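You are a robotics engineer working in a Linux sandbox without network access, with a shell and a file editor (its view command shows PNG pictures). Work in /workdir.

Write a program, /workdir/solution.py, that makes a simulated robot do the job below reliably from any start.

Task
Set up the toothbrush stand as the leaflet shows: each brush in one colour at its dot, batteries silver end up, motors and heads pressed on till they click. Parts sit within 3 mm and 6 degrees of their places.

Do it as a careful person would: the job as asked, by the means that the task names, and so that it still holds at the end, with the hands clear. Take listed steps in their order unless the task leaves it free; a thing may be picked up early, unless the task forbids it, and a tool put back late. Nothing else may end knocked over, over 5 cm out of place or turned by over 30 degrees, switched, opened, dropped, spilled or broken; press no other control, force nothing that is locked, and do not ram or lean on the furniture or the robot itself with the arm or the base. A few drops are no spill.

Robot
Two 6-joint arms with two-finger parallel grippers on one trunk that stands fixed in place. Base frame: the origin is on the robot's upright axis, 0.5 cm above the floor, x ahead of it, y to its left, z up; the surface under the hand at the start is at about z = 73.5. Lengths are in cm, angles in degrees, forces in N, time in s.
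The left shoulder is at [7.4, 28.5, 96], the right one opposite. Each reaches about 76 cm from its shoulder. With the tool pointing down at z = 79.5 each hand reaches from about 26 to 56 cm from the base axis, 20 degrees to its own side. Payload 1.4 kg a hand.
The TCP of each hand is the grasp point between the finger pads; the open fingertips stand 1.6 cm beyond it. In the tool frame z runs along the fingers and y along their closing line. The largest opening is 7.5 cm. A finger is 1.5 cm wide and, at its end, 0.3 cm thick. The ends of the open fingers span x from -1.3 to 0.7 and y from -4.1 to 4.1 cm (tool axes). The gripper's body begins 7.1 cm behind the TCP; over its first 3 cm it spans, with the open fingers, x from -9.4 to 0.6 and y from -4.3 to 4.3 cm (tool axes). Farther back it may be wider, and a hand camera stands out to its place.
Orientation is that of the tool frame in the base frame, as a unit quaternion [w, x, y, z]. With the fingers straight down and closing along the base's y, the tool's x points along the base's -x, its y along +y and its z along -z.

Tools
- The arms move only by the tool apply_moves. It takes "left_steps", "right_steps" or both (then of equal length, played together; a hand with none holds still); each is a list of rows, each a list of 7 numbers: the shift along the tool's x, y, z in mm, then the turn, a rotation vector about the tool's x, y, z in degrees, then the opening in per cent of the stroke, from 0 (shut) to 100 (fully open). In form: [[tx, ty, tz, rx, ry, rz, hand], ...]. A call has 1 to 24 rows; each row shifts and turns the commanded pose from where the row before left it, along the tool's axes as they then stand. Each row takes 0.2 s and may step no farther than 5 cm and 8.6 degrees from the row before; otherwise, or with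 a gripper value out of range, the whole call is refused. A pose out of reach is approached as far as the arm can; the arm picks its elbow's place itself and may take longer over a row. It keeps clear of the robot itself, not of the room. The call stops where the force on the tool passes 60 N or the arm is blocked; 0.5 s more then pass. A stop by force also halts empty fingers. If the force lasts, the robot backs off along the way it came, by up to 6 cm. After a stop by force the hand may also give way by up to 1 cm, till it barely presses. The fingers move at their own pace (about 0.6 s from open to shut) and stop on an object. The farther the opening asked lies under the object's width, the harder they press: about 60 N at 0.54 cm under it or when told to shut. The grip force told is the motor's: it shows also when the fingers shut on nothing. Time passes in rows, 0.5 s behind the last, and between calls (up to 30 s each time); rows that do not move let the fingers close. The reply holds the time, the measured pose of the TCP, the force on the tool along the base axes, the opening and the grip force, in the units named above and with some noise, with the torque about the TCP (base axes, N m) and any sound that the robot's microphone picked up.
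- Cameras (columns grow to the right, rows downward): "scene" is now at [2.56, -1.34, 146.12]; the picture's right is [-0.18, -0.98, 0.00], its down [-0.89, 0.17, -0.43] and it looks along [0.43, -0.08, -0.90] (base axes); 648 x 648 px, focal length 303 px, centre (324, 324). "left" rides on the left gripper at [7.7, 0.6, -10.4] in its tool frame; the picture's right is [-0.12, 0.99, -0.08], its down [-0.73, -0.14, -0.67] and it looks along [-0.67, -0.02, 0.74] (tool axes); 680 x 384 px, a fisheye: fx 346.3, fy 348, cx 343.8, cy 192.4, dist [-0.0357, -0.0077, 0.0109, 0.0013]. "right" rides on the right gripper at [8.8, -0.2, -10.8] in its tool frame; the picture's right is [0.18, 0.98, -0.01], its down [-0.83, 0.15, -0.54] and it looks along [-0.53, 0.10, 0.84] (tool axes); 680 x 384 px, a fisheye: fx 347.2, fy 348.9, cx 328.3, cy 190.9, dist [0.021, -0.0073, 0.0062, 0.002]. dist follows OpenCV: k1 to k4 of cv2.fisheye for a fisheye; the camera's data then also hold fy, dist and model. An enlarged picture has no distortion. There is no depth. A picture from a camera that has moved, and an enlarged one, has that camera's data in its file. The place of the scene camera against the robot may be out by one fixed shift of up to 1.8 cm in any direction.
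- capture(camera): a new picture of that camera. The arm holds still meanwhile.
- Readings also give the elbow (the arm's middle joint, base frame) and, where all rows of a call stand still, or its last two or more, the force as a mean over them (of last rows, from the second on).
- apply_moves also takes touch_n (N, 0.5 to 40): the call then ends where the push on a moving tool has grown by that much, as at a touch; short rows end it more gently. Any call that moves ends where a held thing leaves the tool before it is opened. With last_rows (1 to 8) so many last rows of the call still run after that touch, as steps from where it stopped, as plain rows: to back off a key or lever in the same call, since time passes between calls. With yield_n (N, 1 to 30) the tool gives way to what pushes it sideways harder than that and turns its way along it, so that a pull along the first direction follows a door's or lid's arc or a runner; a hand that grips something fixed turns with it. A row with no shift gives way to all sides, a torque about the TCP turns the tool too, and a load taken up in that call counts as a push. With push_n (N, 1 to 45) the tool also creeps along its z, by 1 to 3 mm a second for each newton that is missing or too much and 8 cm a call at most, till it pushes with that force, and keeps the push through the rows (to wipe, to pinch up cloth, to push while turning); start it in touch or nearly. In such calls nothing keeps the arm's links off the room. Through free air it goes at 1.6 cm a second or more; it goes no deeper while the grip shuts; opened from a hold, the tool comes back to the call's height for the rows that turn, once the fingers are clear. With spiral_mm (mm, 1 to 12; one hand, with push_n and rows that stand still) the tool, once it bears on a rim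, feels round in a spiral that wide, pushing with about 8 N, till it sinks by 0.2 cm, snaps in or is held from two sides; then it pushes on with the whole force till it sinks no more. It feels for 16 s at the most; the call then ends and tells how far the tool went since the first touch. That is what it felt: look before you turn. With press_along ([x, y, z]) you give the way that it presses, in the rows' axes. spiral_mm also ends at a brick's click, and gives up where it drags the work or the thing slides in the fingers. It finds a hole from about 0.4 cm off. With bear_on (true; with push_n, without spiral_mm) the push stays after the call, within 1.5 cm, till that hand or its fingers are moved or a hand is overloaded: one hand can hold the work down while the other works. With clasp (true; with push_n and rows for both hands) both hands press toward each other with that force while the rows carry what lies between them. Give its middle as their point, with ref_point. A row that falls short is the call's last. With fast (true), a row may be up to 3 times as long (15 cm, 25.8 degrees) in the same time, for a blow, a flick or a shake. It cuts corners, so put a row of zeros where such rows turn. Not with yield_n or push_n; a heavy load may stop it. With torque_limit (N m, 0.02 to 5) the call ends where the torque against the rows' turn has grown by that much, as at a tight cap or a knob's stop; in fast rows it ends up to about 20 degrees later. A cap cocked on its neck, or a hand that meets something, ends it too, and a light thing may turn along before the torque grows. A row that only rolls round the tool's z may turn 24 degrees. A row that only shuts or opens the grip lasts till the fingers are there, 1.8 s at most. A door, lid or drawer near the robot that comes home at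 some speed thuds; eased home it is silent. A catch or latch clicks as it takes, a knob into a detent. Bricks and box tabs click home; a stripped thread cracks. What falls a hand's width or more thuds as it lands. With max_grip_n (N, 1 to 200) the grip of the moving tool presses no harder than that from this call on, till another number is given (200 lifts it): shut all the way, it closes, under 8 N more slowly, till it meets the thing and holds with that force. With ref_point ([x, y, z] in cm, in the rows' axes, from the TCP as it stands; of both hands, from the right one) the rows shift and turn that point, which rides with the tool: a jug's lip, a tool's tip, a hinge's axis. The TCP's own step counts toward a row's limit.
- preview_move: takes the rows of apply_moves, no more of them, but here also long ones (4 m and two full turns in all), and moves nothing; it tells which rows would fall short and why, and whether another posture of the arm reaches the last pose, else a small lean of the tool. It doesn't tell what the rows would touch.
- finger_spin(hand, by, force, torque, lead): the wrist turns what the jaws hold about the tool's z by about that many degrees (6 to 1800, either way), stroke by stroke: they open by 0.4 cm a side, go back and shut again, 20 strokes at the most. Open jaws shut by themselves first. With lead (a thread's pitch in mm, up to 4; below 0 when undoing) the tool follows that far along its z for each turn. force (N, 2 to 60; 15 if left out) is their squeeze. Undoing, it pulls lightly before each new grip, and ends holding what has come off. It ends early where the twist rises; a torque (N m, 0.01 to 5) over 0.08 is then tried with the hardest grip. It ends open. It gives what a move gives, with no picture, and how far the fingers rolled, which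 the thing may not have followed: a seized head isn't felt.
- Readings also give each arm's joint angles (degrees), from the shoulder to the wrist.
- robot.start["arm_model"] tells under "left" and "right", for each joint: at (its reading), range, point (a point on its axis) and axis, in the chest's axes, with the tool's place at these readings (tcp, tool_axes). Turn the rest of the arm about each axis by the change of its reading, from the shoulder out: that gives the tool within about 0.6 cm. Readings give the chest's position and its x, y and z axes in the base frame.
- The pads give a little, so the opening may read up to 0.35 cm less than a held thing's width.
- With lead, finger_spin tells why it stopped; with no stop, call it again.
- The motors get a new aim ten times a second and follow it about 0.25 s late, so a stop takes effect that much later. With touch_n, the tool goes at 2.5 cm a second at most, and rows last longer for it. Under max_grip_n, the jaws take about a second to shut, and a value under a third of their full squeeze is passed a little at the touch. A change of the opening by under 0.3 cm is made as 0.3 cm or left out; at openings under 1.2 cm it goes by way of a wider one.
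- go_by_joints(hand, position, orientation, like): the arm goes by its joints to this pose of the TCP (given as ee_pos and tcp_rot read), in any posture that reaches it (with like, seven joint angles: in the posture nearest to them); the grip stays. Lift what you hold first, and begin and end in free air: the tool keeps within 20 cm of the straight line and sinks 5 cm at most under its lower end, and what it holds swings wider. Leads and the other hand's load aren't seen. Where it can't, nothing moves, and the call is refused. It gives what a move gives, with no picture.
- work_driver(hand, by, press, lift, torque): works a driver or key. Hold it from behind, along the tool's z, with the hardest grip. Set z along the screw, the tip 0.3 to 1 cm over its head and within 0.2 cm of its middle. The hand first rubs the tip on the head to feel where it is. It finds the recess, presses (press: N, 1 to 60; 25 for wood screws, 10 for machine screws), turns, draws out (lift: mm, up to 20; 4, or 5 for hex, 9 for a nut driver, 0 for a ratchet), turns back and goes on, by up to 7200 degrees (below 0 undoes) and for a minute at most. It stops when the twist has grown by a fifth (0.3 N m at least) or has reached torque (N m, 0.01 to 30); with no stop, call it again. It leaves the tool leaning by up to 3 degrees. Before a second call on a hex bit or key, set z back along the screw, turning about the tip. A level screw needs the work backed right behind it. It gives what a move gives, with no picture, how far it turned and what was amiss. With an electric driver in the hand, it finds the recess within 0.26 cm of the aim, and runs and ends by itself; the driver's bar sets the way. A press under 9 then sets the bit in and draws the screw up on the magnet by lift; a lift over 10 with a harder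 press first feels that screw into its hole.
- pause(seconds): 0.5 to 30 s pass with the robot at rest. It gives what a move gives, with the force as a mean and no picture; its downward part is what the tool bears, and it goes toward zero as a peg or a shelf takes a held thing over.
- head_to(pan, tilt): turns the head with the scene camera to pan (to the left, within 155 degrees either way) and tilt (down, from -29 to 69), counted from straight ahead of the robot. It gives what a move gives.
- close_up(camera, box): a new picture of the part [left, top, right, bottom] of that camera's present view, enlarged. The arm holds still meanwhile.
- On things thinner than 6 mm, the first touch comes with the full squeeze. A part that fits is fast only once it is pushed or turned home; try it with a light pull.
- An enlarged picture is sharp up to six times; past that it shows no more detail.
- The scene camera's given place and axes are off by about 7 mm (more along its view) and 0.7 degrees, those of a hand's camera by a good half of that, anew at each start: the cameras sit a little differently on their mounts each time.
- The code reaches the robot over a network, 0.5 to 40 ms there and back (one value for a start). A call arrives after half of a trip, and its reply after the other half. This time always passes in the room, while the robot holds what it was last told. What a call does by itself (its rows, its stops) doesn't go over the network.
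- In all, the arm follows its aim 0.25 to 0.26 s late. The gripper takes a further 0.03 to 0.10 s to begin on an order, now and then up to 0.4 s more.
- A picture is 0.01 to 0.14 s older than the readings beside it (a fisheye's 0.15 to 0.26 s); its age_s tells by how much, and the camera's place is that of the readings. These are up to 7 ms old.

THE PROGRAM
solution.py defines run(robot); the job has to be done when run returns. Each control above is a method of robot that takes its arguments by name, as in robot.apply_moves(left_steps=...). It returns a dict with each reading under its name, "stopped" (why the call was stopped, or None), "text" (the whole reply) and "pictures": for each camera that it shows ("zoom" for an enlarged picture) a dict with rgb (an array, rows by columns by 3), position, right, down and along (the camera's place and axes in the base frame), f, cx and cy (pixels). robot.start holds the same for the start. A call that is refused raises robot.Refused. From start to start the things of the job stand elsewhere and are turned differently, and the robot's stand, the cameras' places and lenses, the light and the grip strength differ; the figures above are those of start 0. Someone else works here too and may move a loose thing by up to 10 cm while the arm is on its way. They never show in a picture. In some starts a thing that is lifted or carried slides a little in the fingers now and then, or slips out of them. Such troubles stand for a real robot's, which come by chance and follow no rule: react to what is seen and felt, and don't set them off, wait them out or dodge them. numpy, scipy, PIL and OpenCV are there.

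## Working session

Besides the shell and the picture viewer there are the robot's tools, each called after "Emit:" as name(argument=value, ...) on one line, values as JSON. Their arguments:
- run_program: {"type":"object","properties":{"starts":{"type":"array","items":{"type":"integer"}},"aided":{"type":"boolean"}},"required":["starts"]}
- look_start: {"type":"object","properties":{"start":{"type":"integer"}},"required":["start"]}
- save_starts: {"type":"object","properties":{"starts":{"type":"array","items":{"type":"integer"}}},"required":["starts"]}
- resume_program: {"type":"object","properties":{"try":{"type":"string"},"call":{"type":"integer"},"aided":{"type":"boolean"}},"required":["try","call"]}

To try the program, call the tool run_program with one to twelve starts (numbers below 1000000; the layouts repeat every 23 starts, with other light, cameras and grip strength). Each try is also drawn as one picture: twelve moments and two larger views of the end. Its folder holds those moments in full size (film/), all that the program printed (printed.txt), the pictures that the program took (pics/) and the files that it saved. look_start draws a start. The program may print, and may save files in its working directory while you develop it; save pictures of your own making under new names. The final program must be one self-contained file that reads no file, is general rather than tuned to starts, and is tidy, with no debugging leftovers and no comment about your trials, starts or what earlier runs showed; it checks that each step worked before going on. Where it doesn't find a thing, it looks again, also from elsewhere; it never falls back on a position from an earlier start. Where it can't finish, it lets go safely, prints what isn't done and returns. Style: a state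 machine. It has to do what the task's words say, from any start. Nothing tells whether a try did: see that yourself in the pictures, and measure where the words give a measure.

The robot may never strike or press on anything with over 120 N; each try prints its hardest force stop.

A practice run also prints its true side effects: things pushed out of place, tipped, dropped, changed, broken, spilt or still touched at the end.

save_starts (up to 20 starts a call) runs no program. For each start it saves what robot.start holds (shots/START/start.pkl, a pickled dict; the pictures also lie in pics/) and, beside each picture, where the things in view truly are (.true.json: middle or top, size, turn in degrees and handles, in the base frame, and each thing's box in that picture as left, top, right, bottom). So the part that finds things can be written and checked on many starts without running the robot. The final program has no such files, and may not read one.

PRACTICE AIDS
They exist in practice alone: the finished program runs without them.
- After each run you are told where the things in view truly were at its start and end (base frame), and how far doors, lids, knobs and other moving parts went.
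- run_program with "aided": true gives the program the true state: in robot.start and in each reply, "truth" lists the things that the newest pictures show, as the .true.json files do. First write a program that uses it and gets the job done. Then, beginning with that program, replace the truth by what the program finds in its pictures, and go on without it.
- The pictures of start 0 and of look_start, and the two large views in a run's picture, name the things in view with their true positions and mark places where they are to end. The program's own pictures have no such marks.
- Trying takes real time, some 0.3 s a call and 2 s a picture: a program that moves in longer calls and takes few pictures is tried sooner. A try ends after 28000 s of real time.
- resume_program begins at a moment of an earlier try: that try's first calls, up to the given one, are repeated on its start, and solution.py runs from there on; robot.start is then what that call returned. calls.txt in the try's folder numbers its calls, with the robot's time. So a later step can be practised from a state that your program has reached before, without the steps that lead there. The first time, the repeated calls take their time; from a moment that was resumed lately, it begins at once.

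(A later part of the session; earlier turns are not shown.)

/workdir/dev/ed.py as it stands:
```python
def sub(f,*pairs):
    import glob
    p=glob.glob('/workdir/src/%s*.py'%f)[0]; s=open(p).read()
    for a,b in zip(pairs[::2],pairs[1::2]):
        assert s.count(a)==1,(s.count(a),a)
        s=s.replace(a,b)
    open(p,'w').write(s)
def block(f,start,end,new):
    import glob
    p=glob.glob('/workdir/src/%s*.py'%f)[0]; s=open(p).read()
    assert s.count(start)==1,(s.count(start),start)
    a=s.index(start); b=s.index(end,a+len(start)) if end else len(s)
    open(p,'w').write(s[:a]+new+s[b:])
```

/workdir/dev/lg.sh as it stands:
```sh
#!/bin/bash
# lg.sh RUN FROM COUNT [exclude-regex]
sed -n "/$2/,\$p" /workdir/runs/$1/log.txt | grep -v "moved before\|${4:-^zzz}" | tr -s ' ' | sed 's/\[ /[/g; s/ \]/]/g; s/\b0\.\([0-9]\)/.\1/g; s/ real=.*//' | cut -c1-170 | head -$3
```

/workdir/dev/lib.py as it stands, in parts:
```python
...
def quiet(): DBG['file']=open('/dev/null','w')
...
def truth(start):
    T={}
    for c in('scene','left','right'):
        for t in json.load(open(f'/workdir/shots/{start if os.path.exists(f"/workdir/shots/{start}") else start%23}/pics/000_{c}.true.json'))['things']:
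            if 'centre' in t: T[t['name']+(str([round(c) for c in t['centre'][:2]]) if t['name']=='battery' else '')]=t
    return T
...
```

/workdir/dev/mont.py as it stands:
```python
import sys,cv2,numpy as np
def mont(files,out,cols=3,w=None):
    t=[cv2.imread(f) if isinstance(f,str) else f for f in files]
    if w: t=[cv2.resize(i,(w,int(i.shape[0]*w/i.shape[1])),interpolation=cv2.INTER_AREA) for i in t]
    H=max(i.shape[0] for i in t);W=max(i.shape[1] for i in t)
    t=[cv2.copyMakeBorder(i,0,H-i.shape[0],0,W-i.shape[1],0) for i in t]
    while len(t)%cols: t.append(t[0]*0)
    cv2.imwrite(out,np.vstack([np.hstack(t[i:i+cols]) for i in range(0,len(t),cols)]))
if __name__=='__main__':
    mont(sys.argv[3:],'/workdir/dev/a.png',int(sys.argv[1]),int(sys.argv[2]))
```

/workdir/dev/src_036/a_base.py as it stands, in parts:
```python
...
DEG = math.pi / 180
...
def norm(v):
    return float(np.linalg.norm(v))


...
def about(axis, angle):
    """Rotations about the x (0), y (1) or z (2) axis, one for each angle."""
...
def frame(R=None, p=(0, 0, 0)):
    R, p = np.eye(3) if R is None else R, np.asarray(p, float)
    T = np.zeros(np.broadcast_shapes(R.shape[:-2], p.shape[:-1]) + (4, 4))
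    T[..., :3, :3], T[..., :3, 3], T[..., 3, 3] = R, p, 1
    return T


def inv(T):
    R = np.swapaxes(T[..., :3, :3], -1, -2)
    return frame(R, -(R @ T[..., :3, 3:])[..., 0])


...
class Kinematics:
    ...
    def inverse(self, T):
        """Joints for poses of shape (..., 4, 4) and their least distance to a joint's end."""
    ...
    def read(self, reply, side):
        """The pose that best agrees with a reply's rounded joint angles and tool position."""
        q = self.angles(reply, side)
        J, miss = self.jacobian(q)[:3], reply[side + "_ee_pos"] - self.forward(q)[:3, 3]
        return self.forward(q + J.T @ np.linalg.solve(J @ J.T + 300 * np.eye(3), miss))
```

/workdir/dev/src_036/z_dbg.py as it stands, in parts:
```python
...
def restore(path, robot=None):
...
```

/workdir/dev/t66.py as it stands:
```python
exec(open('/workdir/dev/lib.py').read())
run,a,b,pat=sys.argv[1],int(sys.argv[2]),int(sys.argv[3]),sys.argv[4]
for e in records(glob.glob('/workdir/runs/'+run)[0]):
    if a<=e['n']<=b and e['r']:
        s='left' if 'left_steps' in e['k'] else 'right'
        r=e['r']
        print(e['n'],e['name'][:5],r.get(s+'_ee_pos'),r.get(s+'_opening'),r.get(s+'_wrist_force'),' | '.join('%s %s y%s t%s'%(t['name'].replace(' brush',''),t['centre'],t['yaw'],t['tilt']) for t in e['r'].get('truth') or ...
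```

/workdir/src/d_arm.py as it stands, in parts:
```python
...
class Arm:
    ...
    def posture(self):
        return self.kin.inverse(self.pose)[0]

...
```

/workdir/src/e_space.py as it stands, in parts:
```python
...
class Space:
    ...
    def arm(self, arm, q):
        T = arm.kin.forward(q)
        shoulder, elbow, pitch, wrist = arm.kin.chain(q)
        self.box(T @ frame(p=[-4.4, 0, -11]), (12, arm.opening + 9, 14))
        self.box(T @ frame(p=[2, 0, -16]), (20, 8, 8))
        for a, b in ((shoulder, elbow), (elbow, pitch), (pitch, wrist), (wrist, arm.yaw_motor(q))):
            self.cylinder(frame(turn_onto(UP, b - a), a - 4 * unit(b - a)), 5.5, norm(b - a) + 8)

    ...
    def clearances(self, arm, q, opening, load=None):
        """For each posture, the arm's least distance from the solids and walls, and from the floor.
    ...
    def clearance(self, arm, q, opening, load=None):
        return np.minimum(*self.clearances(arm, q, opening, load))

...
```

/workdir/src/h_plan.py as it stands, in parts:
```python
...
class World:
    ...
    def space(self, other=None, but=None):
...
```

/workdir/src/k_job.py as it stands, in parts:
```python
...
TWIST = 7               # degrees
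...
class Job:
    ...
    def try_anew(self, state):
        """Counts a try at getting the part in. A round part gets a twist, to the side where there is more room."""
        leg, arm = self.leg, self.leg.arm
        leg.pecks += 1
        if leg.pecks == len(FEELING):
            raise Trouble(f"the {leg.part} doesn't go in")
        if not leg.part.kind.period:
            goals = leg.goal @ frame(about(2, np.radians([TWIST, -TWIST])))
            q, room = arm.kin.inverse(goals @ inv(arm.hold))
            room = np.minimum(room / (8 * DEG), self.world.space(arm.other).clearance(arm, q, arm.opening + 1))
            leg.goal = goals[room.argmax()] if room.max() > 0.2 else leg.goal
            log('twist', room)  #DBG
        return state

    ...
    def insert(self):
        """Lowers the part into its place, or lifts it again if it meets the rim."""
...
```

Emit:
run_program(starts=[1001,1003,1007,1009,1010,1011,1013,1014], aided=true)

```text
start 1001: the program ran to its end; ended at 1430 s after 957 calls; force stops 0; side effects: none; picture: runs/038_start1001/film.png
truly, at the start (base frame, cm): toothbrush stand middle [35.5, 21.0, 75.1], turned -67.0 degrees; blue brush handle middle [68.9, 45.2, 76.6], turned 147.0 degrees; battery middle [37.6, -11.0, 75.5], turned -124.0 degrees; red brush handle middle [23.0, 40.4, 76.6], turned 55.0 degrees; battery middle [51.1, 23.6, 75.5], turned -15.0 degrees; green brush handle middle [32.8, -25.6, 76.6], turned -138.0 degrees; battery middle [51.9, 4.7, 75.5], turned 112.0 degrees; yellow rinsing beaker middle [30.4, 48.5, 77.3], turned -9.0 degrees; teal toothpaste tube middle [56.1, 43.5, 78.7], turned 2.0 degrees; blue brush motor middle [53.6, 10.9, 76.6], turned -47.0 degrees; blue brush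 head middle [55.1, -2.8, 77.0], turned -79.0 degrees; red brush motor middle [22.6, 53.5, 74.4], turned -125.0 degrees; red brush head middle [58.1, -11.1, 77.0], turned -49.0 degrees; green brush motor middle [43.0, 44.9, 74.4], turned -30.0 degrees; green brush head middle [55.3, -6.2, 77.0], turned -72.0 degrees; toothbrush leaflet middle [69.8, 20.6, 85.6], turned -76.0 degrees
truly, at the end (base frame, cm): toothbrush stand middle [35.5, 21.0, 75.1], turned -67.0 degrees; blue brush handle middle [34.0, 25.1, 78.1], turned 122.0 degrees; red brush handle middle [36.1, 20.0, 78.1], turned 68.0 degrees; battery middle [34.0, 25.2, 80.4], turned -14.0 degrees; green brush handle middle [38.3, 14.9, 78.1], turned -128.0 degrees; yellow rinsing beaker middle [31.4, 31.2, 78.8], turned 22.0 degrees; teal toothpaste tube middle [40.4, 10.0, 80.3], turned -66.0 degrees; blue brush motor middle [34.0, 25.1, 84.2], turned -23.0 degrees; blue brush head middle [33.8, 25.1, 89.3], turned -66.0 degrees; red brush motor middle [36.1, 20.0, 84.2], turned -74.0 degrees; red brush head middle [35.9, 20.0, 89.3], turned -67.0 degrees; green brush motor middle [38.3, 14.9, 84.2], turned -98.0 degrees; green brush head middle [38.2, 14.8, 89.3], turned -67.0 degrees; spares holder middle [54.8, -9.2, 74.1], turned -68.0 degrees
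truly, parts that move: bathroom door lever turns from 0 (shut) to 40 (open) degrees: -0 at the start, -0 to -0 on the way, -0 at the end
The stand is set up.

start 1003: the program ran to its end; ended at 1365 s after 943 calls; force stops 0; side effects: none; picture: runs/038_start1003/film.png
truly, at the start (base frame, cm): toothbrush stand middle [40.8, 16.8, 76.7], turned -95.0 degrees; blue brush handle middle [39.8, 44.3, 78.1], turned 174.0 degrees; battery middle [51.2, -5.5, 77.1], turned 152.0 degrees; red brush handle middle [58.3, 19.3, 78.1], turned 138.0 degrees; battery middle [46.7, -20.2, 77.1], turned -102.0 degrees; green brush handle middle [30.9, 41.6, 78.1], turned -161.0 degrees; battery middle [45.3, -0.3, 77.1], turned -80.0 degrees; yellow rinsing beaker middle [40.3, -8.4, 78.8], turned -76.0 degrees; teal toothpaste tube middle [51.7, 18.0, 80.2], turned 168.0 degrees; blue brush motor middle [52.4, 34.6, 78.1], turned -78.0 degrees; blue brush head middle [61.1, -10.5, 78.5], turned -110.0 degrees; red brush motor middle [57.4, 48.7, 75.9], turned -118.0 degrees; red brush head middle [60.7, -15.8, 78.5], turned -66.0 degrees; green brush motor middle [34.4, 36.3, 75.9], turned 15.0 degrees; green brush head middle [61.9, -4.4, 78.5], turned -87.0 degrees; bathroom door lever middle [27.2, -66.3, 102.7], turned to -0.0 degrees (shut 0.0, open 40.0)
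truly, at the end (base frame, cm): toothbrush stand middle [40.8, 16.8, 76.7], turned -95.0 degrees; blue brush handle middle [41.4, 21.1, 79.7], turned 140.0 degrees; red brush handle middle [40.9, 15.7, 79.7], turned 119.0 degrees; green brush handle middle [40.4, 10.1, 79.7], turned -170.0 degrees; battery middle [40.9, 15.7, 81.9], turned -46.0 degrees; yellow rinsing beaker middle [41.9, 27.6, 80.3], turned 29.0 degrees; teal toothpaste tube middle [40.0, 5.0, 81.8], turned 83.0 degrees; blue brush motor middle [41.4, 21.1, 85.6], turned -57.0 degrees; blue brush head middle [41.2, 21.1, 90.6], turned -95.0 degrees; red brush motor middle [40.9, 15.7, 85.6], turned 82.0 degrees; red brush head middle [40.8, 15.7, 90.6], turned -95.0 degrees; green brush motor middle [40.4, 10.1, 85.6], turned 152.0 degrees; green brush head middle [40.3, 10.1, 90.6], turned -97.0 degrees; spares holder middle [60.1, -9.6, 75.7], turned -92.0 degrees
truly, parts that move: bathroom door lever turns from 0 (shut) to 40 (open) degrees: -0 at the start, -0 to -0 on the way, -0 at the end
The stand is set up.

start 1007: the program ran to its end; ended at 1290 s after 906 calls; force stops 0; side effects: none; picture: runs/038_start1007/film.png
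truly, at the start (base frame, cm): toothbrush stand middle [36.2, 1.5, 75.7], turned -101.0 degrees; blue brush handle middle [53.0, 31.4, 77.2], turned -139.0 degrees; battery middle [59.5, -28.7, 76.2], turned 65.0 degrees; red brush handle middle [40.7, 30.3, 77.2], turned 42.0 degrees; battery middle [30.0, -27.2, 76.2], turned -176.0 degrees; green brush handle middle [52.0, 19.8, 77.2], turned 90.0 degrees; battery middle [62.9, -31.1, 76.2], turned -139.0 degrees; yellow rinsing beaker middle [47.6, -13.0, 77.9], turned -4.0 degrees; teal toothpaste tube middle [23.9, -7.9, 79.4], turned -24.0 degrees; blue brush motor middle [47.2, 37.9, 75.0], turned 131.0 degrees; blue brush head middle [45.5, -35.6, 77.6], turned -97.0 degrees; red brush motor middle [57.5, 11.3, 75.0], turned -143.0 degrees; red brush head middle [44.1, -26.7, 77.6], turned -93.0 degrees; green brush motor middle [43.2, 22.0, 75.0], turned 178.0 degrees; green brush head middle [46.9, -32.9, 77.6], turned -82.0 degrees; spares holder middle [43.9, -31.5, 74.8], turned -92.0 degrees
truly, at the end (base frame, cm): toothbrush stand middle [36.2, 1.5, 75.7], turned -101.0 degrees; blue brush handle middle [37.4, 5.7, 78.8], turned -169.0 degrees; red brush handle middle [36.2, 0.3, 78.8], turned 42.0 degrees; battery middle [35.2, -5.2, 81.0], turned 177.0 degrees; green brush handle middle [35.1, -5.2, 78.8], turned 81.0 degrees; yellow rinsing beaker middle [38.7, 12.2, 79.5], turned -26.0 degrees; teal toothpaste tube middle [34.1, -10.3, 80.9], turned -102.0 degrees; blue brush motor middle [37.4, 5.7, 84.9], turned 87.0 degrees; blue brush head middle [37.2, 5.8, 89.9], turned -101.0 degrees; red brush motor middle [36.2, 0.3, 84.9], turned -106.0 degrees; red brush head middle [36.1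, 0.3, 89.9], turned -101.0 degrees; green brush motor middle [35.1, -5.2, 84.9], turned 47.0 degrees; green brush head middle [35.0, -5.1, 90.0], turned -101.0 degrees; spares holder middle [43.9, -31.4, 74.8], turned -92.0 degrees
The stand is set up.

start 1009: the program ran to its end; ended at 1444 s after 1007 calls; force stops 0; side effects: none; picture: runs/038_start1009/film.png
truly, at the start (base frame, cm): toothbrush stand middle [37.9, -3.6, 75.6], turned 69.0 degrees; blue brush handle middle [72.6, 36.9, 77.0], turned -168.0 degrees; battery middle [24.5, -31.6, 76.0], turned 33.0 degrees; red brush handle middle [33.9, 35.9, 77.0], turned -52.0 degrees; battery middle [41.3, -27.8, 76.0], turned -56.0 degrees; green brush handle middle [55.2, 10.0, 77.0], turned 80.0 degrees; battery middle [40.2, -21.7, 76.0], turned -145.0 degrees; yellow rinsing beaker middle [22.6, -21.1, 77.7], turned -119.0 degrees; teal toothpaste tube middle [52.0, -12.0, 79.1], turned 155.0 degrees; blue brush motor middle [60.0, 18.6, 74.9], turned 33.0 degrees; blue brush head middle [54.9, -34.0, 77.4], turned -90.0 degrees; red brush motor middle [39.8, 17.9, 74.9], turned -88.0 degrees; red brush head middle [54.9, -38.2, 77.4], turned -90.0 degrees; green brush motor middle [42.1, 27.8, 74.9], turned 134.0 degrees; green brush head middle [55.0, -29.9, 77.4], turned -90.0 degrees; spares holder middle [52.3, -34.0, 74.7], turned -90.0 degrees
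truly, at the end (base frame, cm): toothbrush stand middle [38.0, -3.7, 75.6], turned 69.0 degrees; blue brush handle middle [36.3, -7.6, 78.5], turned 134.0 degrees; red brush handle middle [38.1, -2.6, 78.5], turned -108.0 degrees; battery middle [40.0, 2.3, 80.7], turned -67.0 degrees; green brush handle middle [40.0, 2.3, 78.5], turned 80.0 degrees; battery middle [36.3, -7.5, 80.7], turned -115.0 degrees; yellow rinsing beaker middle [34.1, -13.4, 79.2], turned -170.0 degrees; teal toothpaste tube middle [41.8, 6.9, 80.5], turned -114.0 degrees; blue brush motor middle [36.3, -7.6, 84.2], turned -23.0 degrees; blue brush head middle [36.4, -7.6, 89.0], turned 70.0 degrees; red brush motor middle [38.1, -2.6, 84.2], turned -33.0 degrees; red brush head middle [38.2, -2.7, 89.0], turned 70.0 degrees; green brush motor middle [40.0, 2.3, 84.2], turned -72.0 degrees; green brush head middle [40.1, 2.3, 89.0], turned 71.0 degrees; spares holder middle [52.2, -34.0, 74.7], turned -90.0 degrees
The stand is set up.

start 1010: the program ran to its end; ended at 1266 s after 888 calls; force stops 0; side effects: none; picture: runs/038_start1010/film.png
truly, at the start (base frame, cm): toothbrush stand middle [37.9, -6.5, 76.7], turned -93.0 degrees; blue brush handle middle [50.2, 14.4, 78.1], turned 70.0 degrees; battery middle [57.1, -33.7, 77.1], turned -170.0 degrees; red brush handle middle [56.4, 5.5, 78.1], turned 171.0 degrees; battery middle [62.1, -36.1, 77.1], turned 126.0 degrees; green brush handle middle [51.1, -10.3, 78.1], turned -137.0 degrees; battery middle [47.2, -43.8, 77.1], turned 79.0 degrees; yellow rinsing beaker middle [41.4, -42.0, 78.8], turned -37.0 degrees; teal toothpaste tube middle [31.5, -35.7, 80.2], turned 39.0 degrees; blue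 brush motor middle [43.0, 21.7, 76.0], turned 161.0 degrees; blue brush head middle [49.2, -28.4, 78.5], turned -112.0 degrees; red brush motor middle [59.0, 25.5, 76.0], turned -3.0 degrees; red brush head middle [52.2, -24.9, 78.5], turned -85.0 degrees; green brush motor middle [35.4, 20.3, 76.0], turned 170.0 degrees; green brush head middle [50.5, -36.5, 78.5], turned -88.0 degrees; spares holder middle [47.8, -30.1, 75.7], turned -97.0 degrees
truly, at the end (base frame, cm): toothbrush stand middle [37.9, -6.5, 76.7], turned -93.0 degrees; blue brush handle middle [38.4, -2.3, 79.6], turned 42.0 degrees; red brush handle middle [38.1, -7.7, 79.6], turned 159.0 degrees; green brush handle middle [37.8, -13.0, 79.6], turned -126.0 degrees; battery middle [38.4, -2.3, 81.8], turned 117.0 degrees; yellow rinsing beaker middle [38.7, 4.2, 80.3], turned 41.0 degrees; teal toothpaste tube middle [37.5, -18.1, 81.7], turned -93.0 degrees; blue brush motor middle [38.4, -2.3, 85.5], turned 46.0 degrees; blue brush head middle [38.2, -2.3, 90.4], turned -94.0 degrees; red brush motor middle [38.1, -7.7, 85.5], turned -106.0 degrees; red brush head middle [37.9, -7.7, 90.4], turned -93.0 degrees; green brush motor middle [37.8, -13.0, 85.5], turned 11.0 degrees; green brush head middle [37.6, -13.0, 90.4], turned -92.0 degrees; spares holder middle [47.8, -30.1, 75.7], turned -97.0 degrees
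The stand is set up.

start 1011: the program ran to its end; ended at 1504 s after 1012 calls; force stops 0; side effects: none; picture: runs/038_start1011/film.png
truly, at the start (base frame, cm): toothbrush stand middle [35.5, 20.4, 75.4], turned -37.0 degrees; blue brush handle middle [0.5, 56.7, 76.8], turned -36.0 degrees; battery middle [27.0, 17.1, 75.8], turned 14.0 degrees; red brush handle middle [34.5, -9.2, 76.8], turned -91.0 degrees; battery middle [41.7, 26.4, 75.8], turned -96.0 degrees; green brush handle middle [46.5, 23.0, 76.8], turned -82.0 degrees; battery middle [64.7, -8.8, 75.8], turned -64.0 degrees; yellow rinsing beaker middle [33.7, 59.4, 77.5], turned -155.0 degrees; teal toothpaste tube middle [70.3, 11.2, 78.9], turned -153.0 degrees; blue brush motor middle [19.3, 59.5, 74.6], turned 4.0 degrees; blue brush head middle [56.5, -0.1, 77.2], turned -62.0 degrees; red brush motor middle [38.3, 40.1, 74.6], turned -97.0 degrees; red brush head middle [56.8, 3.0, 77.2], turned -87.0 degrees; green brush motor middle [20.0, 47.9, 74.6], turned 10.0 degrees; green brush head middle [61.2, -1.0, 77.2], turned -66.0 degrees; bathroom door lever middle [51.8, -62.5, 101.4], turned to -0.0 degrees (shut 0.0, open 40.0)
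truly, at the end (base frame, cm): toothbrush stand middle [35.5, 20.4, 75.4], turned -37.0 degrees; blue brush handle middle [32.2, 23.1, 78.3], turned -76.0 degrees; red brush handle middle [36.6, 19.9, 78.3], turned -89.0 degrees; green brush handle middle [41.0, 16.7, 78.3], turned -79.0 degrees; yellow rinsing beaker middle [27.0, 27.0, 79.0], turned -71.0 degrees; teal toothpaste tube middle [45.2, 13.6, 80.4], turned 143.0 degrees; blue brush motor middle [32.2, 23.1, 84.3], turned 147.0 degrees; blue brush head middle [32.1, 23.0, 89.2], turned -37.0 degrees; red brush motor middle [36.6, 19.9, 84.3], turned 129.0 degrees; red brush head middle [36.5, 19.8, 89.2], turned -36.0 degrees; green brush motor middle [41.0, 16.7, 84.3], turned 153.0 degrees; green brush head middle [40.9, 16.5, 89.2], turned -37.0 degrees; toothbrush leaflet middle [58.5, 42.5, 87.6], turned -53.0 degrees; bathroom door lever middle [51.8, -62.5, 101.4], turned to -0.0 degrees (shut 0.0, open 40.0)
truly, parts that move: bathroom door lever turns from 0 (shut) to 40 (open) degrees: -0 at the start, -0 to -0 on the way, -0 at the end
approach: the red motor isn't where it was
The stand is set up.

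start 1013: the program ran to its end; ended at 1240 s after 878 calls; force stops 0; side effects: none; picture: runs/038_start1013/film.png
truly, at the start (base frame, cm): toothbrush stand middle [46.9, 2.2, 76.5], turned -73.0 degrees; blue brush handle middle [38.0, -11.6, 77.9], turned 42.0 degrees; battery middle [32.4, -11.7, 76.9], turned 61.0 degrees; red brush handle middle [25.8, 7.7, 77.9], turned -110.0 degrees; battery middle [54.0, 12.6, 76.9], turned -155.0 degrees; green brush handle middle [69.1, 28.3, 77.9], turned 141.0 degrees; battery middle [55.2, 3.3, 76.9], turned -37.0 degrees; yellow rinsing beaker middle [39.2, -35.6, 78.6], turned 124.0 degrees; teal toothpaste tube middle [65.1, -31.7, 80.0], turned 167.0 degrees; blue brush motor middle [47.7, 24.0, 75.8], turned 129.0 degrees; blue brush head middle [53.6, -16.9, 78.3], turned -59.0 degrees; red brush motor middle [38.1, 27.8, 75.8], turned 83.0 degrees; red brush head middle [56.3, -22.9, 78.3], turned -81.0 degrees; green brush motor middle [43.2, 34.4, 75.8], turned 44.0 degrees; green brush head middle [57.7, -18.1, 78.3], turned -85.0 degrees; bathroom door lever middle [29.3, -82.9, 102.5], turned to -0.0 degrees (shut 0.0, open 40.0)
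truly, at the end (base frame, cm): toothbrush stand middle [46.9, 2.2, 76.5], turned -73.0 degrees; blue brush handle middle [45.9, 6.3, 79.4], turned 51.0 degrees; battery middle [49.0, -4.1, 81.6], turned 67.0 degrees; red brush handle middle [47.4, 1.1, 79.4], turned -75.0 degrees; battery middle [45.9, 6.4, 81.6], turned 169.0 degrees; green brush handle middle [49.0, -4.1, 79.4], turned 141.0 degrees; battery middle [47.4, 1.1, 81.6], turned -44.0 degrees; yellow rinsing beaker middle [44.1, 12.5, 80.1], turned 170.0 degrees; teal toothpaste tube middle [50.4, -9.0, 81.5], turned -74.0 degrees; blue brush motor middle [45.9, 6.3, 85.3], turned -105.0 degrees; blue brush head middle [45.8, 6.3, 90.3], turned -73.0 degrees; red brush motor middle [47.4, 1.1, 85.3], turned -106.0 degrees; red brush head middle [47.3, 1.1, 90.3], turned -74.0 degrees; green brush motor middle [49.0, -4.1, 85.3], turned 137.0 degrees; green brush head middle [48.8, -4.1, 90.3], turned -73.0 degrees; spares holder middle [54.0, -20.5, 75.5], turned -74.0 degrees
truly, parts that move: bathroom door lever turns from 0 (shut) to 40 (open) degrees: -0 at the start, -0 to -0 on the way, -0 at the end
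The stand is set up.

start 1014: the program ran to its end; ended at 1694 s after 1215 calls; force stops 0; side effects: none; picture: runs/038_start1014/film.png
truly, at the start (base frame, cm): toothbrush stand middle [38.7, 4.9, 75.1], turned 108.0 degrees; blue brush handle middle [37.9, 32.6, 76.5], turned -8.0 degrees; battery middle [59.7, -2.1, 75.5], turned 151.0 degrees; red brush handle middle [29.8, 33.3, 76.5], turned 78.0 degrees; battery middle [55.2, -0.6, 75.5], turned -161.0 degrees; green brush handle middle [56.2, 17.0, 76.5], turned -124.0 degrees; battery middle [65.6, -38.4, 75.5], turned 23.0 degrees; yellow rinsing beaker middle [68.3, -27.3, 77.2], turned 132.0 degrees; teal toothpaste tube middle [32.3, -36.1, 78.6], turned -167.0 degrees; blue brush motor middle [51.9, 37.7, 74.3], turned 97.0 degrees; blue brush head middle [53.3, -30.3, 76.9], turned -54.0 degrees; red brush motor middle [47.1, 24.4, 74.3], turned -3.0 degrees; red brush head middle [52.4, -33.2, 76.9], turned -83.0 degrees; green brush motor middle [43.9, 34.6, 74.3], turned 85.0 degrees; green brush head middle [52.8, -26.3, 76.9], turned -98.0 degrees; spares holder middle [51.8, -29.9, 74.1], turned -83.0 degrees
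truly, at the end (base frame, cm): toothbrush stand middle [38.7, 4.9, 75.1], turned 108.0 degrees; blue brush handle middle [39.8, 0.8, 78.0], turned -58.0 degrees; battery middle [39.8, 0.8, 80.2], turned 164.0 degrees; red brush handle middle [38.0, 5.9, 78.0], turned 70.0 degrees; battery middle [38.0, 5.9, 80.2], turned -155.0 degrees; green brush handle middle [36.3, 11.1, 78.0], turned -102.0 degrees; yellow rinsing beaker middle [41.9, -5.3, 78.7], turned -150.0 degrees; teal toothpaste tube middle [34.8, 16.0, 80.1], turned 109.0 degrees; blue brush motor middle [39.8, 0.8, 83.9], turned 129.0 degrees; blue brush head middle [39.9, 0.9, 88.9], turned 109.0 degrees; red brush motor middle [38.0, 5.9, 83.9], turned 163.0 degrees; red brush head middle [38.2, 6.0, 88.9], turned 108.0 degrees; green brush motor middle [36.3, 11.1, 83.9], turned 161.0 degrees; green brush head middle [36.4, 11.2, 88.9], turned 108.0 degrees; spares holder middle [51.8, -29.9, 74.1], turned -83.0 degrees
The stand is set up.
```

```bash
cd /workdir; python3 dev/legs.py 038 | cut -c1-420; cat dev/legs.py | head -30
```

```text
038_start1001 80:rHAl5gaaI 122:gHAr30gaaI 172:bHAl60ggaaI 223:BAl10ga3I 272:BAl15gaaI 312:BAl15gaaI 354:bMOl15ggaaI* 402:rMOl-90gD 432:rMOr55gD 462:rMOl10gaaI* 504:gMOl95gD 532:gMOr55gD 560:gMOl10gaaI* 601:bHEl35gaaI* 659:rHEr30gD 691:rHEl10ga3I* 750:gHEr35ga3I* 813:TUl20gD 841:TUr40gga3I 893:BEl5gaaI
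038_start1003 70:bHAl10gaaI 112:rHAl15gaaI 157:gHAl5gaaI 203:BAl30ggaI 247:BAr25ga4I 293:BAl10ggaaI 344:bMOl10gaaIaaI* 399:rMOl-40gD 428:rMOl10gaIaaI* 491:gMOl55gD 520:gMOl10gaaI* 564:bHEr35g3D 602:bHEl10gaaI* 655:rHEr30ggD 688:rHEl10gaaI* 741:gHEr35gga3I* 808:TUr70gga4I 873:BEl15ga3I
038_start1007 68:bHAl10ga4I 115:rHAl10gaaI 153:gHAl10gga3I 211:BAr5ga3I 255:BAr25ggaaI 302:BAr25gaI 342:bMOl-75gD 369:bMOl-40gD 399:bMOl10gaaI* 447:rMOr-40ggD 480:rMOr10ga3I* 539:gMOl-40gD 569:gMOl10gaaI* 625:bHEr25gaaI* 681:rHEr15gaaI* 732:gHEr10gaaI* 790:TUr30gga4I 844:BEl35gaaI
038_start1009 68:bHAl50gga3I 118:rHAl10gaaI 166:gHAl15ga3I 210:BAr10gaaI 252:BAr5ggaaI 295:BAr10gaaI 336:bMOl100g3D 392:bMOr-40gD 422:bMOr10gaaI* 465:rMOl80gD 494:rMOr-40gD 524:rMOr10ga5Ia3I* 614:gMOl-40gD 641:gMOl10gaaI* 688:bHEr10ggaaI* 743:rHEr10ggaaI* 800:gHEr15gaaI* 854:TUr10gD 883:TUl40ga3I 928:BEr0ga4I
038_start1010 71:bHAl10gaaI 114:rHAl25gaaI 161:gHAr10gaaI 203:BAr15gaI 239:BAr30ga3I 290:BAr10gaaI 336:bMOl-40gD 366:bMOl10ga3I* 412:rMOl105ggD 441:rMOr-40gD 472:rMOr10ga3I* 524:gMOl-45ggD 558:gMOr20gaaI* 606:bHEr15gaaI* 665:rHEr10gaI* 718:gHEr10gaaI* 772:TUr-20gaaI 817:BEr10gaaI
038_start1011 78:bHAl5ga3I 123:rHAl10gaaI 165:gHAl10ga3I 215:BAr40gaaI 260:BAl10gaaI 307:BAl5gaI 342:bMOl80gD 377:bMOl55gD 406:bMOl10gaI* 454:rMOl55!S 472:rMOl-40gD 500:rMOl10gaaI* 553:gMOl55gD 581:gMOl10gaaI* 633:bHEl30gaaI* 693:rHEl30g3aaI* 760:gHEr40gD 792:gHEl10gaaI* 843:TUl65gD 877:TUl-5gga5I 947:BEl5gaaI
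038_start1013 67:bHAl20gaaI 114:rHAl20gaI 149:gHAl45gga3I 198:BAl40gaaI 239:BAl35gga3I 288:BAl35gaaI 329:bMOl-45gD 357:bMOl15gaaI* 404:rMOl-45gD 439:rMOl20gaaI* 488:gMOl75gD 517:gMOl55gD 545:gMOr20gaaI* 589:bHEr30gaaI* 640:rHEr25ga4I* 711:gHEr25gaaI* 766:TUr40gaaI 811:BEr65gaaI
038_start1014 69:bHAl10ga4I 122:rHAl10ga4I 174:gHAl15gaI 208:BAr35gga3I 255:BAr30ggaaI 307:BAr35gaaI 361:bMOl90ggD 394:bMOl55gD 424:bMOr10gaaI* 477:rMOl80gD 506:rMOl55gD 535:rMOl10gga3IaaIa3IaaIaaIa4IaaIa 746:gMOl80gD 773:gMOl55gD 803:gMOl10gaaI* 855:bHEr30gga3I* 920:rHEr25ga3I* 975:gHEr25g 1003:gHEr25D 1019:gHEl15ggaI* 1074:TUr10gD 1101:TUl40ggaaI 1149:BEr45gaaI
import sys,re,glob
def legs(run):
    out=[]; cur=None
    for l in open(run+'/log.txt'):
        m=re.match(r'\[(\d+)\] leg (.*) (left|right) cost (\S+) g (\S+) \S+ (\S+)',l)
        if m:
            name=m[2].split(); name=(name[0][0] if len(name)>1 else '')+name[-1][:2].upper()
            new=dict(n=m[1],name=name,arm=m[3][0],g=round(float(m[5])),sock=m[6],s='')
            if cur and cur['name']==name and not cur['s']: new['n']=cur['n']; out.pop()
            cur=new; out.append(cur)
        elif cur:
            for k,c in (('grasp miss','g'),('poised','a'),('seen at','I'),('set down','D'),('snap','*'),('thud','#'),('TROUBLE','!'),('astray','~'),('== SEARCH','S'),('Traceback','X')):
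                if k in l: cur['s']+=c
    return out
for g in sys.argv[1:]:
    for run in sorted(glob.glob('/workdir/runs/'+g+'*'),key=lambda r:int(r.split('start')[1])):
        print(run.split('/')[-1],' '.join('%s:%s%s%d%s'%(c['n'],c['name'],c['arm'],c['g'],re.sub(r'(.)\1{2,}',lambda m:m[1]+str(len(m[0])),c['s'])[:24]) for c in legs(run)))
```

```bash
cd /workdir && dev/lg.sh 038_start1014 '^\[535\] leg' 420 | grep -E "leg|seen at|twist|TROUBLE|watch|sunk|closed|held|snap|INSERT|check" | awk '/INSERT/{print prev} !/held|INSERT/{print} {if(/held/)prev=$0}' | cut -c1-100 | head -60; dev/lg.sh 038_start1014 '^\[535\] leg' 420 | grep -B1 INSERT | grep poised
```

```text
[535] leg red motor left cost 1.79 g 10.00 .70 skew .00 1 [37.75 6.32 80.39]
[552] closed 2.48 2.56 59.80
[559] watch 2 .75 .92 32.00
[579] held red motor [.98] [0. -0. .01 .02 .02 -0.]
[585] seen at [.03 -.15 -.16] False
[587] twist [.85 .38]
[596] held red motor [.97] [-.02 .03 .04 -.05 -.03 0.]
[602] seen at [.04 -.02 -.01] False
[603] twist [.94 .62]
[609] watch 2 .75 .92 24.00
[623] held red motor [.99] [-0. -0. -.01 -.02 -.02 0.]
[629] seen at [.08 .07 -0.] False
[630] twist [-2.09 -1.84]
[640] held red motor [.99] [-.01 -.02 0. .02 -.03 -0.]
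[645] seen at [.01 -.05 -.09] False
[646] twist [-2.1 -1.79]
[655] held red motor [.98] [-0. 0. -0. -0. -.03 -0.]
[661] seen at [.26 -.13 .02] False
[662] twist [-2.02 -1.71]
[668] watch 2 .62 .95 24.00
[695] held red motor [.99] [-.01 .02 .02 .05 .02 -0.]
[700] seen at [-.18 -.21 -.01] False
[701] twist [-1.08 -1.17]
[711] held red motor [.99] [.02 .01 .01 -.06 .02 0.]
[715] seen at [.03 .02 -.12] False
[716] twist [-1.3 -1.4]
[725] held red motor [.99] [-.02 .02 -.02 -.02 -.06 0.]
[728] seen at [-.08 .04 -.58] True
[729] sunk [.02 -.01 .22] tilt [-.11 .07] [4.72 -3.13 1.98]
[740] REPLY None ['heard: snap']
[746] check red motor [.94] [-0. .01 .01 -.14 .12 -.01] True
[746] leg green motor left cost 15.73 g 80.00 .70 skew .00 None [29.78 28.72 74.28]
[758] closed 2.48 2.56 59.40
[764] watch 2 1.00 .98 32.00
[773] leg green motor left cost 8.35 g 55.00 1.10 skew .00 None [46. 30. 73.]
[787] closed 2.48 2.56 60.20
[794] watch 2 .62 .93 42.00
[803] leg green motor left cost 1.74 g 10.00 .70 skew .00 2 [35.98 11.45 80.39]
[816] closed 2.48 2.56 60.20
[823] watch 2 .75 .92 32.00
[835] held green motor [.98] [.03 -.01 0. -.02 .04 .01]
[838] seen at [-.18 .17 -.6] True
[839] sunk [-.03 .03 .16] tilt [.16 -.17] [4.44 -1.62 2.09]
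[579] poised [.03 .08] .91 tilt [-.75 .45]
[596] poised [.07 .02] .46 tilt [-.65 .23]
[623] poised [-.01 .06] .90 tilt [-1.18 .25]
[640] poised [.02 .02] .38 tilt [-.37 .33]
[655] poised [-.03 -.04] .37 tilt [-1.21 .32]
[695] poised [-.03 -.02] .71 tilt [-.39 .97]
[711] poised [-0. -.02] .36 tilt [-.5 -.05]
[725] poised [.02 .05] .58 tilt [-.67 .42]
[835] poised [-.01 .06] .81 tilt [-.86 .4]
```

```bash
cd /workdir && cat > dev/t96.py <<'E'
exec(open('/workdir/dev/lib.py').read())
quiet()
for n in (587,603,630,701):
    job=restore('/workdir/runs/038_start1014/ck/ck_%d.pkl'%n); leg=job.leg; arm=leg.arm
    goals = leg.goal @ frame(about(2, np.radians([TWIST, 0, -TWIST])))
    q, room = arm.kin.inverse(goals @ inv(arm.hold))
    print(n,room/DEG,job.world.space(arm.other).clearances(arm,q,arm.opening+1),job.world.space().clearance(arm,q,arm.opening+1),q[1]/DEG, job.world.space(arm).clearance(arm.other,arm.other.posture[None],7.5))
E
python3 dev/t96.py; for n in 585 602 629 645 661 700 715 728; do python3 dev/t66.py 038_start1014 $n $n 'red.*(motor|handle)' | cut -c1-200; done; sed -n 55,186p src/e_space.py
```

```text
587 [31.92 31.95 31.99] (array([0.97, 0.85, 0.67]), array([9., 9., 9.])) [0.97 0.85 0.67] [-36.26  33.33  93.64  44.18  -4.12 -21.98] [2.51]
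603 [32.06 32.09 32.12] (array([0.94, 0.94, 0.8 ]), array([8.9, 8.9, 8.9])) [0.94 0.94 0.8 ] [-36.06  33.28  93.98  44.36  -4.98 -28.73] [2.53]
630 [32.14 32.17 32.19] (array([-2.09, -2.17, -1.84]), array([8.93, 8.93, 8.93])) [0.96 0.96 0.84] [-36.04  33.11  94.18  44.24  -4.9  -28.71] [2.61]
701 [32.21 32.23 32.26] (array([-1.08, -1.15, -1.17]), array([8.98, 8.98, 8.98])) [0.98 0.98 0.91] [-36.    32.93  94.35  44.2   -4.86 -28.68] [3.21]
585 close None None None red handle [38.1, 5.8, 78.0] y69.0 t3 | red motor [38.2, 5.7, 84.9] y149.0 t1
602 close None None None red handle [38.1, 5.9, 78.0] y70.0 t1 | red motor [38.1, 5.7, 84.9] y156.0 t1
629 close None None None red handle [38.1, 5.9, 78.0] y70.0 t1 | red motor [38.2, 5.8, 84.9] y163.0 t1
645 close None None None red handle [38.2, 5.9, 78.0] y70.0 t2 | red motor [38.2, 5.8, 84.9] y163.0 t1
661 close None None None red handle [38.1, 5.9, 78.0] y69.0 t1 | red motor [38.4, 5.7, 84.9] y163.0 t1
700 close None None None red handle [38.1, 5.9, 78.0] y69.0 t1 | red motor [38.0, 5.7, 84.9] y163.0 t1
715 close None None None red handle [38.1, 5.9, 78.0] y70.0 t2 | red motor [38.2, 5.8, 84.9] y163.0 t0
728 close None None None red handle [38.0, 6.0, 78.0] y70.0 t1 | red motor [37.9, 6.0, 84.3] y163.0 t1

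    def box(self, foot, size):
        self.add(foot, np.array(size) / 2, False)

    def cylinder(self, foot, radius, height):
        self.add(foot, np.array([radius, radius, height / 2]), True)

    def add(self, foot, half, rounded):
        middle = foot @ frame(p=half * UP)
        self.solids.append((middle, half, rounded, np.abs(middle[:3, :3]) @ half + FAR))

    def part(self, part):
        for low, high, r in part.scale * np.array(part.kind.tiers):
            self.cylinder(part.pose @ frame(p=low * UP), r, high - low)

    def arm(self, arm, q):
        T = arm.kin.forward(q)
        shoulder, elbow, pitch, wrist = arm.kin.chain(q)
        self.box(T @ frame(p=[-4.4, 0, -11]), (12, arm.opening + 9, 14))
        self.box(T @ frame(p=[2, 0, -16]), (20, 8, 8))
        for a, b in ((shoulder, elbow), (elbow, pitch), (pitch, wrist), (wrist, arm.yaw_motor(q))):
            self.cylinder(frame(turn_onto(UP, b - a), a - 4 * unit(b - a)), 5.5, norm(b - a) + 8)

    def distances(self, P, r):
        """How far balls, with centres P and radii r, are from the solids."""
        x, y, z = np.ascontiguousarray(P.T)
        least = np.full(len(P), FAR)
        for middle, half, rounded, reach in self.solids:
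            c = middle[:3, 3]
            i = np.flatnonzero(np.abs(y - c[1]) < reach[1] + r)
            i = i[(np.abs(x[i] - c[0]) < reach[0] + r[i]) & (np.abs(z[i] - c[2]) < reach[2] + r[i])]
            if len(i):
                d = np.abs((P[i] - c) @ middle[:3, :3])
                d = np.c_[np.hypot(d[:, 0], d[:, 1]), d[:, 2]] - half[1:] if rounded else d - half
                away = np.linalg.norm(np.maximum(d, 0), axis=1) + np.minimum(d.max(1), 0)
                least[i] = np.minimum(least[i], away - r[i])
        return least

    def clearances(self, arm, q, opening, load=None):
        """For each posture, the arm's least distance from the solids and walls, and from the floor.
        The farther from the fingertips, the less exactly its place is known."""
        (centres, radii), tool = arm.balls(q, opening, load), arm.kin.forward(q)
        sizes = radii + np.minimum(0.035 * np.linalg.norm(centres - tool[:, None, :3, 3], axis=2), 0.6)
        solids = self.distances(centres.reshape(-1, 3), sizes.ravel()).reshape(sizes.shape).min(1)
        shoulder, elbow = arm.kin.chain(q)[:2]
        camera, upper = (tool @ arm.mount)[:, :3, 3] - shoulder, unit(elbow - shoulder)
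        own = np.linalg.norm(camera - np.maximum((camera * upper).sum(1), 0)[:, None] * upper, axis=1) - 7
        walls = self.walls.distances(centres[:, radii > 1], radii[radii > 1])
        return np.min([solids, own, walls], 0), (centres[..., 2] - radii).min(1) - self.floor

    def hides(self, point, eyes):
        """Whether something stands between a point and each of some eyes."""
        line = (point + np.linspace(0.2, 0.85, 6)[:, None, None] * (eyes - point)).reshape(-1, 3)
        return self.distances(line, np.full(len(line), 0.3)).reshape(6, -1).min(0) < 0

    def clearance(self, arm, q, opening, load=None):
        return np.minimum(*self.clearances(arm, q, opening, load))

    def route(self, arm, goal):
        """Postures that take the arm and its load to the goal: straight up, across, and straight down."""
        load = apply(arm.hold, arm.held.skin()) if arm.held else None
        opening = arm.opening if arm.held else max(arm.gap, arm.opening)
        start, kin, chance = arm.posture, arm.kin, np.random.default_rng(1)

        def clear(q, headroom=0.0):
            solids, floor = self.clearances(arm, q, opening, load)
            return np.minimum(solids, floor - headroom)

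        def nearest(T):
            return np.clip(kin.bent(kin.inverse(T)[0], 18 * DEG), kin.low + 2 * DEG, kin.high - 2 * DEG)

        def column(q):
            qs = np.vstack([q, nearest(raised(kin.forward(q), np.arange(1, 17) * 1.5))])
            room = clear(np.vstack([qs, (qs[1:] + qs[:-1]) / 2]))
            good = np.minimum(room[1:len(qs)], room[len(qs):]) >= min(room[0] - 0.45, 0.5)
            return qs[:1 + int(np.cumprod(good).sum())]

        if clear(goal[None])[0] < -1.5:
            return None
        ends = [column(start), column(goal)]
        # An empty hand crosses above all loose things if it can, since one of them may have been moved.
        far = norm((kin.forward(goal) - arm.pose)[:2, 3]) > 4
        headroom = TALLEST - 1 if far and not arm.held else 0
        tops = np.array([end[-1] for end in ends])
        at_tops = np.maximum(clear(tops) - 0.05, [-FAR, 0.05])

        def spare(q):
            """The room beyond what is needed; close to the ends, no more is needed than there is."""
            near = (at_tops + 0.1 * np.linalg.norm((q[:, None] - tops) * LEVERS, axis=2)).min(1)
            return clear(q, height) - np.clip(near, least, need)

        demands = (2, 2, headroom, 20), (2, 2, 0, 60), (2, 0.7, 0, 60), (1, 0.4, 0, 100), (0.4, -FAR, 0, 150)
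        for need, least, height, extra in demands:
            mix = chance.uniform(-0.3, 1.3, (extra, 1)).clip(0, 1)
            spread = chance.uniform([-14, -14, 0], [14, 14, 24], (extra, 3)) * chance.uniform(0.2, 1, (extra, 1))
            vias = nearest(shifted(kin.forward(start + mix * (goal - start)), spread))
            vias[::5, 1:5] = np.radians([-5, 90, 65, 0])
            path = cheapest_path(*ends, vias, spare)
            if path is not None:
                if least < 2 or at_tops.min() < 1: log('tight route', need, least, at_tops, [len(end) for end in ends])  #DBG
                return path
        return None


def cheapest_path(first, last, vias, room):
    """Postures from the foot of one free chain of postures to the foot of another, by any vias, keeping room >= 0."""
    nodes = np.vstack([first, last, vias])
    spots, index = nodes * LEVERS, np.arange(len(nodes))
    runs = spots - spots[:, None]
    cost = np.linalg.norm(runs, axis=2) + 1e-6
    chain = np.r_[np.zeros(len(first)), np.ones(len(last)), 2 + np.arange(len(vias))]
    known = (np.abs(index[:, None] - index) == 1) & (chain[:, None] == chain)
    free = room(nodes) >= 0
    graph = np.where(known, 0.7 * cost, (cost + 2) * (free[:, None] & free))
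    for _ in range(150):
        before = dijkstra(graph, indices=0, return_predecessors=True)[1]
        if before[len(first)] < 0:
            break
        path = [len(first)]
        while path[0]:
            path.insert(0, before[path[0]])
        for a, b in zip(path, path[1:]):
            share = np.linspace(0, 1, 3 + int(cost[a, b]))[:, None]
            rooms = np.zeros(1) if known[a, b] else room(nodes[a] + share * (nodes[b] - nodes[a]))
            if rooms.min() < -0.05:
                worst = (spots[a] + share[rooms.argmin()] * runs[a, b] - spots)[:, None]
                along = np.clip((worst * runs).sum(2) / cost ** 2, 0, 1)[..., None]
                graph[(np.linalg.norm(worst - along * runs, axis=2) < 0.5 - 1.5 * rooms.min()) & ~known] = 0
                break
            known[a, b] = True
        else:
            return nodes[path[1:]]
```

```bash
cd /workdir && cat > dev/p30.py <<'E'
import sys; sys.path.insert(0,'/workdir/dev')
from ed import *
sub('k_', "self.world.space(arm.other).clearance(arm, q, arm.opening + 1))", "self.world.space().clearance(arm, q, arm.opening + 1))")
E
python3 dev/p30.py
```

```text
(no output)
```

Emit:
save_starts(starts=[900001,812345,700017,654321,555555,432100,345678,234567,123456,99999,987654,876543,765432,600000,500003,400009,300013,200021,100027,50031])

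```text
shots/900001: start.pkl, pics/000_scene.true.json, pics/000_right.true.json, pics/000_left.true.json
shots/812345: start.pkl, pics/000_scene.true.json, pics/000_right.true.json, pics/000_left.true.json
shots/700017: start.pkl, pics/000_scene.true.json, pics/000_right.true.json, pics/000_left.true.json
shots/654321: start.pkl, pics/000_scene.true.json, pics/000_right.true.json, pics/000_left.true.json
shots/555555: start.pkl, pics/000_scene.true.json, pics/000_right.true.json, pics/000_left.true.json
shots/432100: start.pkl, pics/000_scene.true.json, pics/000_right.true.json, pics/000_left.true.json
shots/345678: start.pkl, pics/000_scene.true.json, pics/000_right.true.json, pics/000_left.true.json
shots/234567: start.pkl, pics/000_scene.true.json, pics/000_right.true.json, pics/000_left.true.json
shots/123456: start.pkl, pics/000_scene.true.json, pics/000_right.true.json, pics/000_left.true.json
shots/99999: start.pkl, pics/000_scene.true.json, pics/000_right.true.json, pics/000_left.true.json
shots/987654: start.pkl, pics/000_scene.true.json, pics/000_right.true.json, pics/000_left.true.json
shots/876543: start.pkl, pics/000_scene.true.json, pics/000_right.true.json, pics/000_left.true.json
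shots/765432: start.pkl, pics/000_scene.true.json, pics/000_right.true.json, pics/000_left.true.json
shots/600000: start.pkl, pics/000_scene.true.json, pics/000_right.true.json, pics/000_left.true.json
shots/500003: start.pkl, pics/000_scene.true.json, pics/000_right.true.json, pics/000_left.true.json
shots/400009: start.pkl, pics/000_scene.true.json, pics/000_right.true.json, pics/000_left.true.json
shots/300013: start.pkl, pics/000_scene.true.json, pics/000_right.true.json, pics/000_left.true.json
shots/200021: start.pkl, pics/000_scene.true.json, pics/000_right.true.json, pics/000_left.true.json
shots/100027: start.pkl, pics/000_scene.true.json, pics/000_right.true.json, pics/000_left.true.json
shots/50031: start.pkl, pics/000_scene.true.json, pics/000_right.true.json, pics/000_left.true.json
```

```bash
cd /workdir && cat > dev/t97.py <<'E'
exec(open('/workdir/dev/lib.py').read())
for s in map(int,sys.argv[1:]):
    A,B=truth(s),truth(s%23); out=[]
    for n,t in A.items():
        o=[b for b in B.values() if b['name']==t['name']]
        if not o or 'lever' in n: continue
        b=min(o,key=lambda b:norm(np.subtract(b['centre'],t['centre'])[:2])); d=norm(np.subtract(b['centre'],t['centre'])[:2])
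        if d>4 or abs(b['tilt']-t['tilt'])>20 or t['tilt']>20 and 'motor' not in n and 'leaf' not in n: out.append('%s d%.0f t%d'%(t['name'].replace(' brush','').split(' ',0)[0][-12:],d,t['tilt']))
    print(s,s%23,len(out),out[:6])
E
python3 dev/t97.py 900001 812345 700017 654321 555555 432100 345678 234567 123456 99999 987654 876543 765432 600000 500003 400009 300013 200021 100027 50031 | cut -c1-200
```

```text
900001 11 0 []
812345 8 0 []
700017 12 0 []
654321 17 0 []
555555 13 0 []
432100 22 0 []
345678 11 0 []
234567 13 0 []
123456 15 0 []
99999 18 0 []
987654 11 0 []
876543 13 0 []
765432 15 0 []
600000 22 0 []
500003 6 0 []
400009 16 0 []
300013 1 0 []
200021 13 0 []
100027 0 0 []
50031 6 0 []
```

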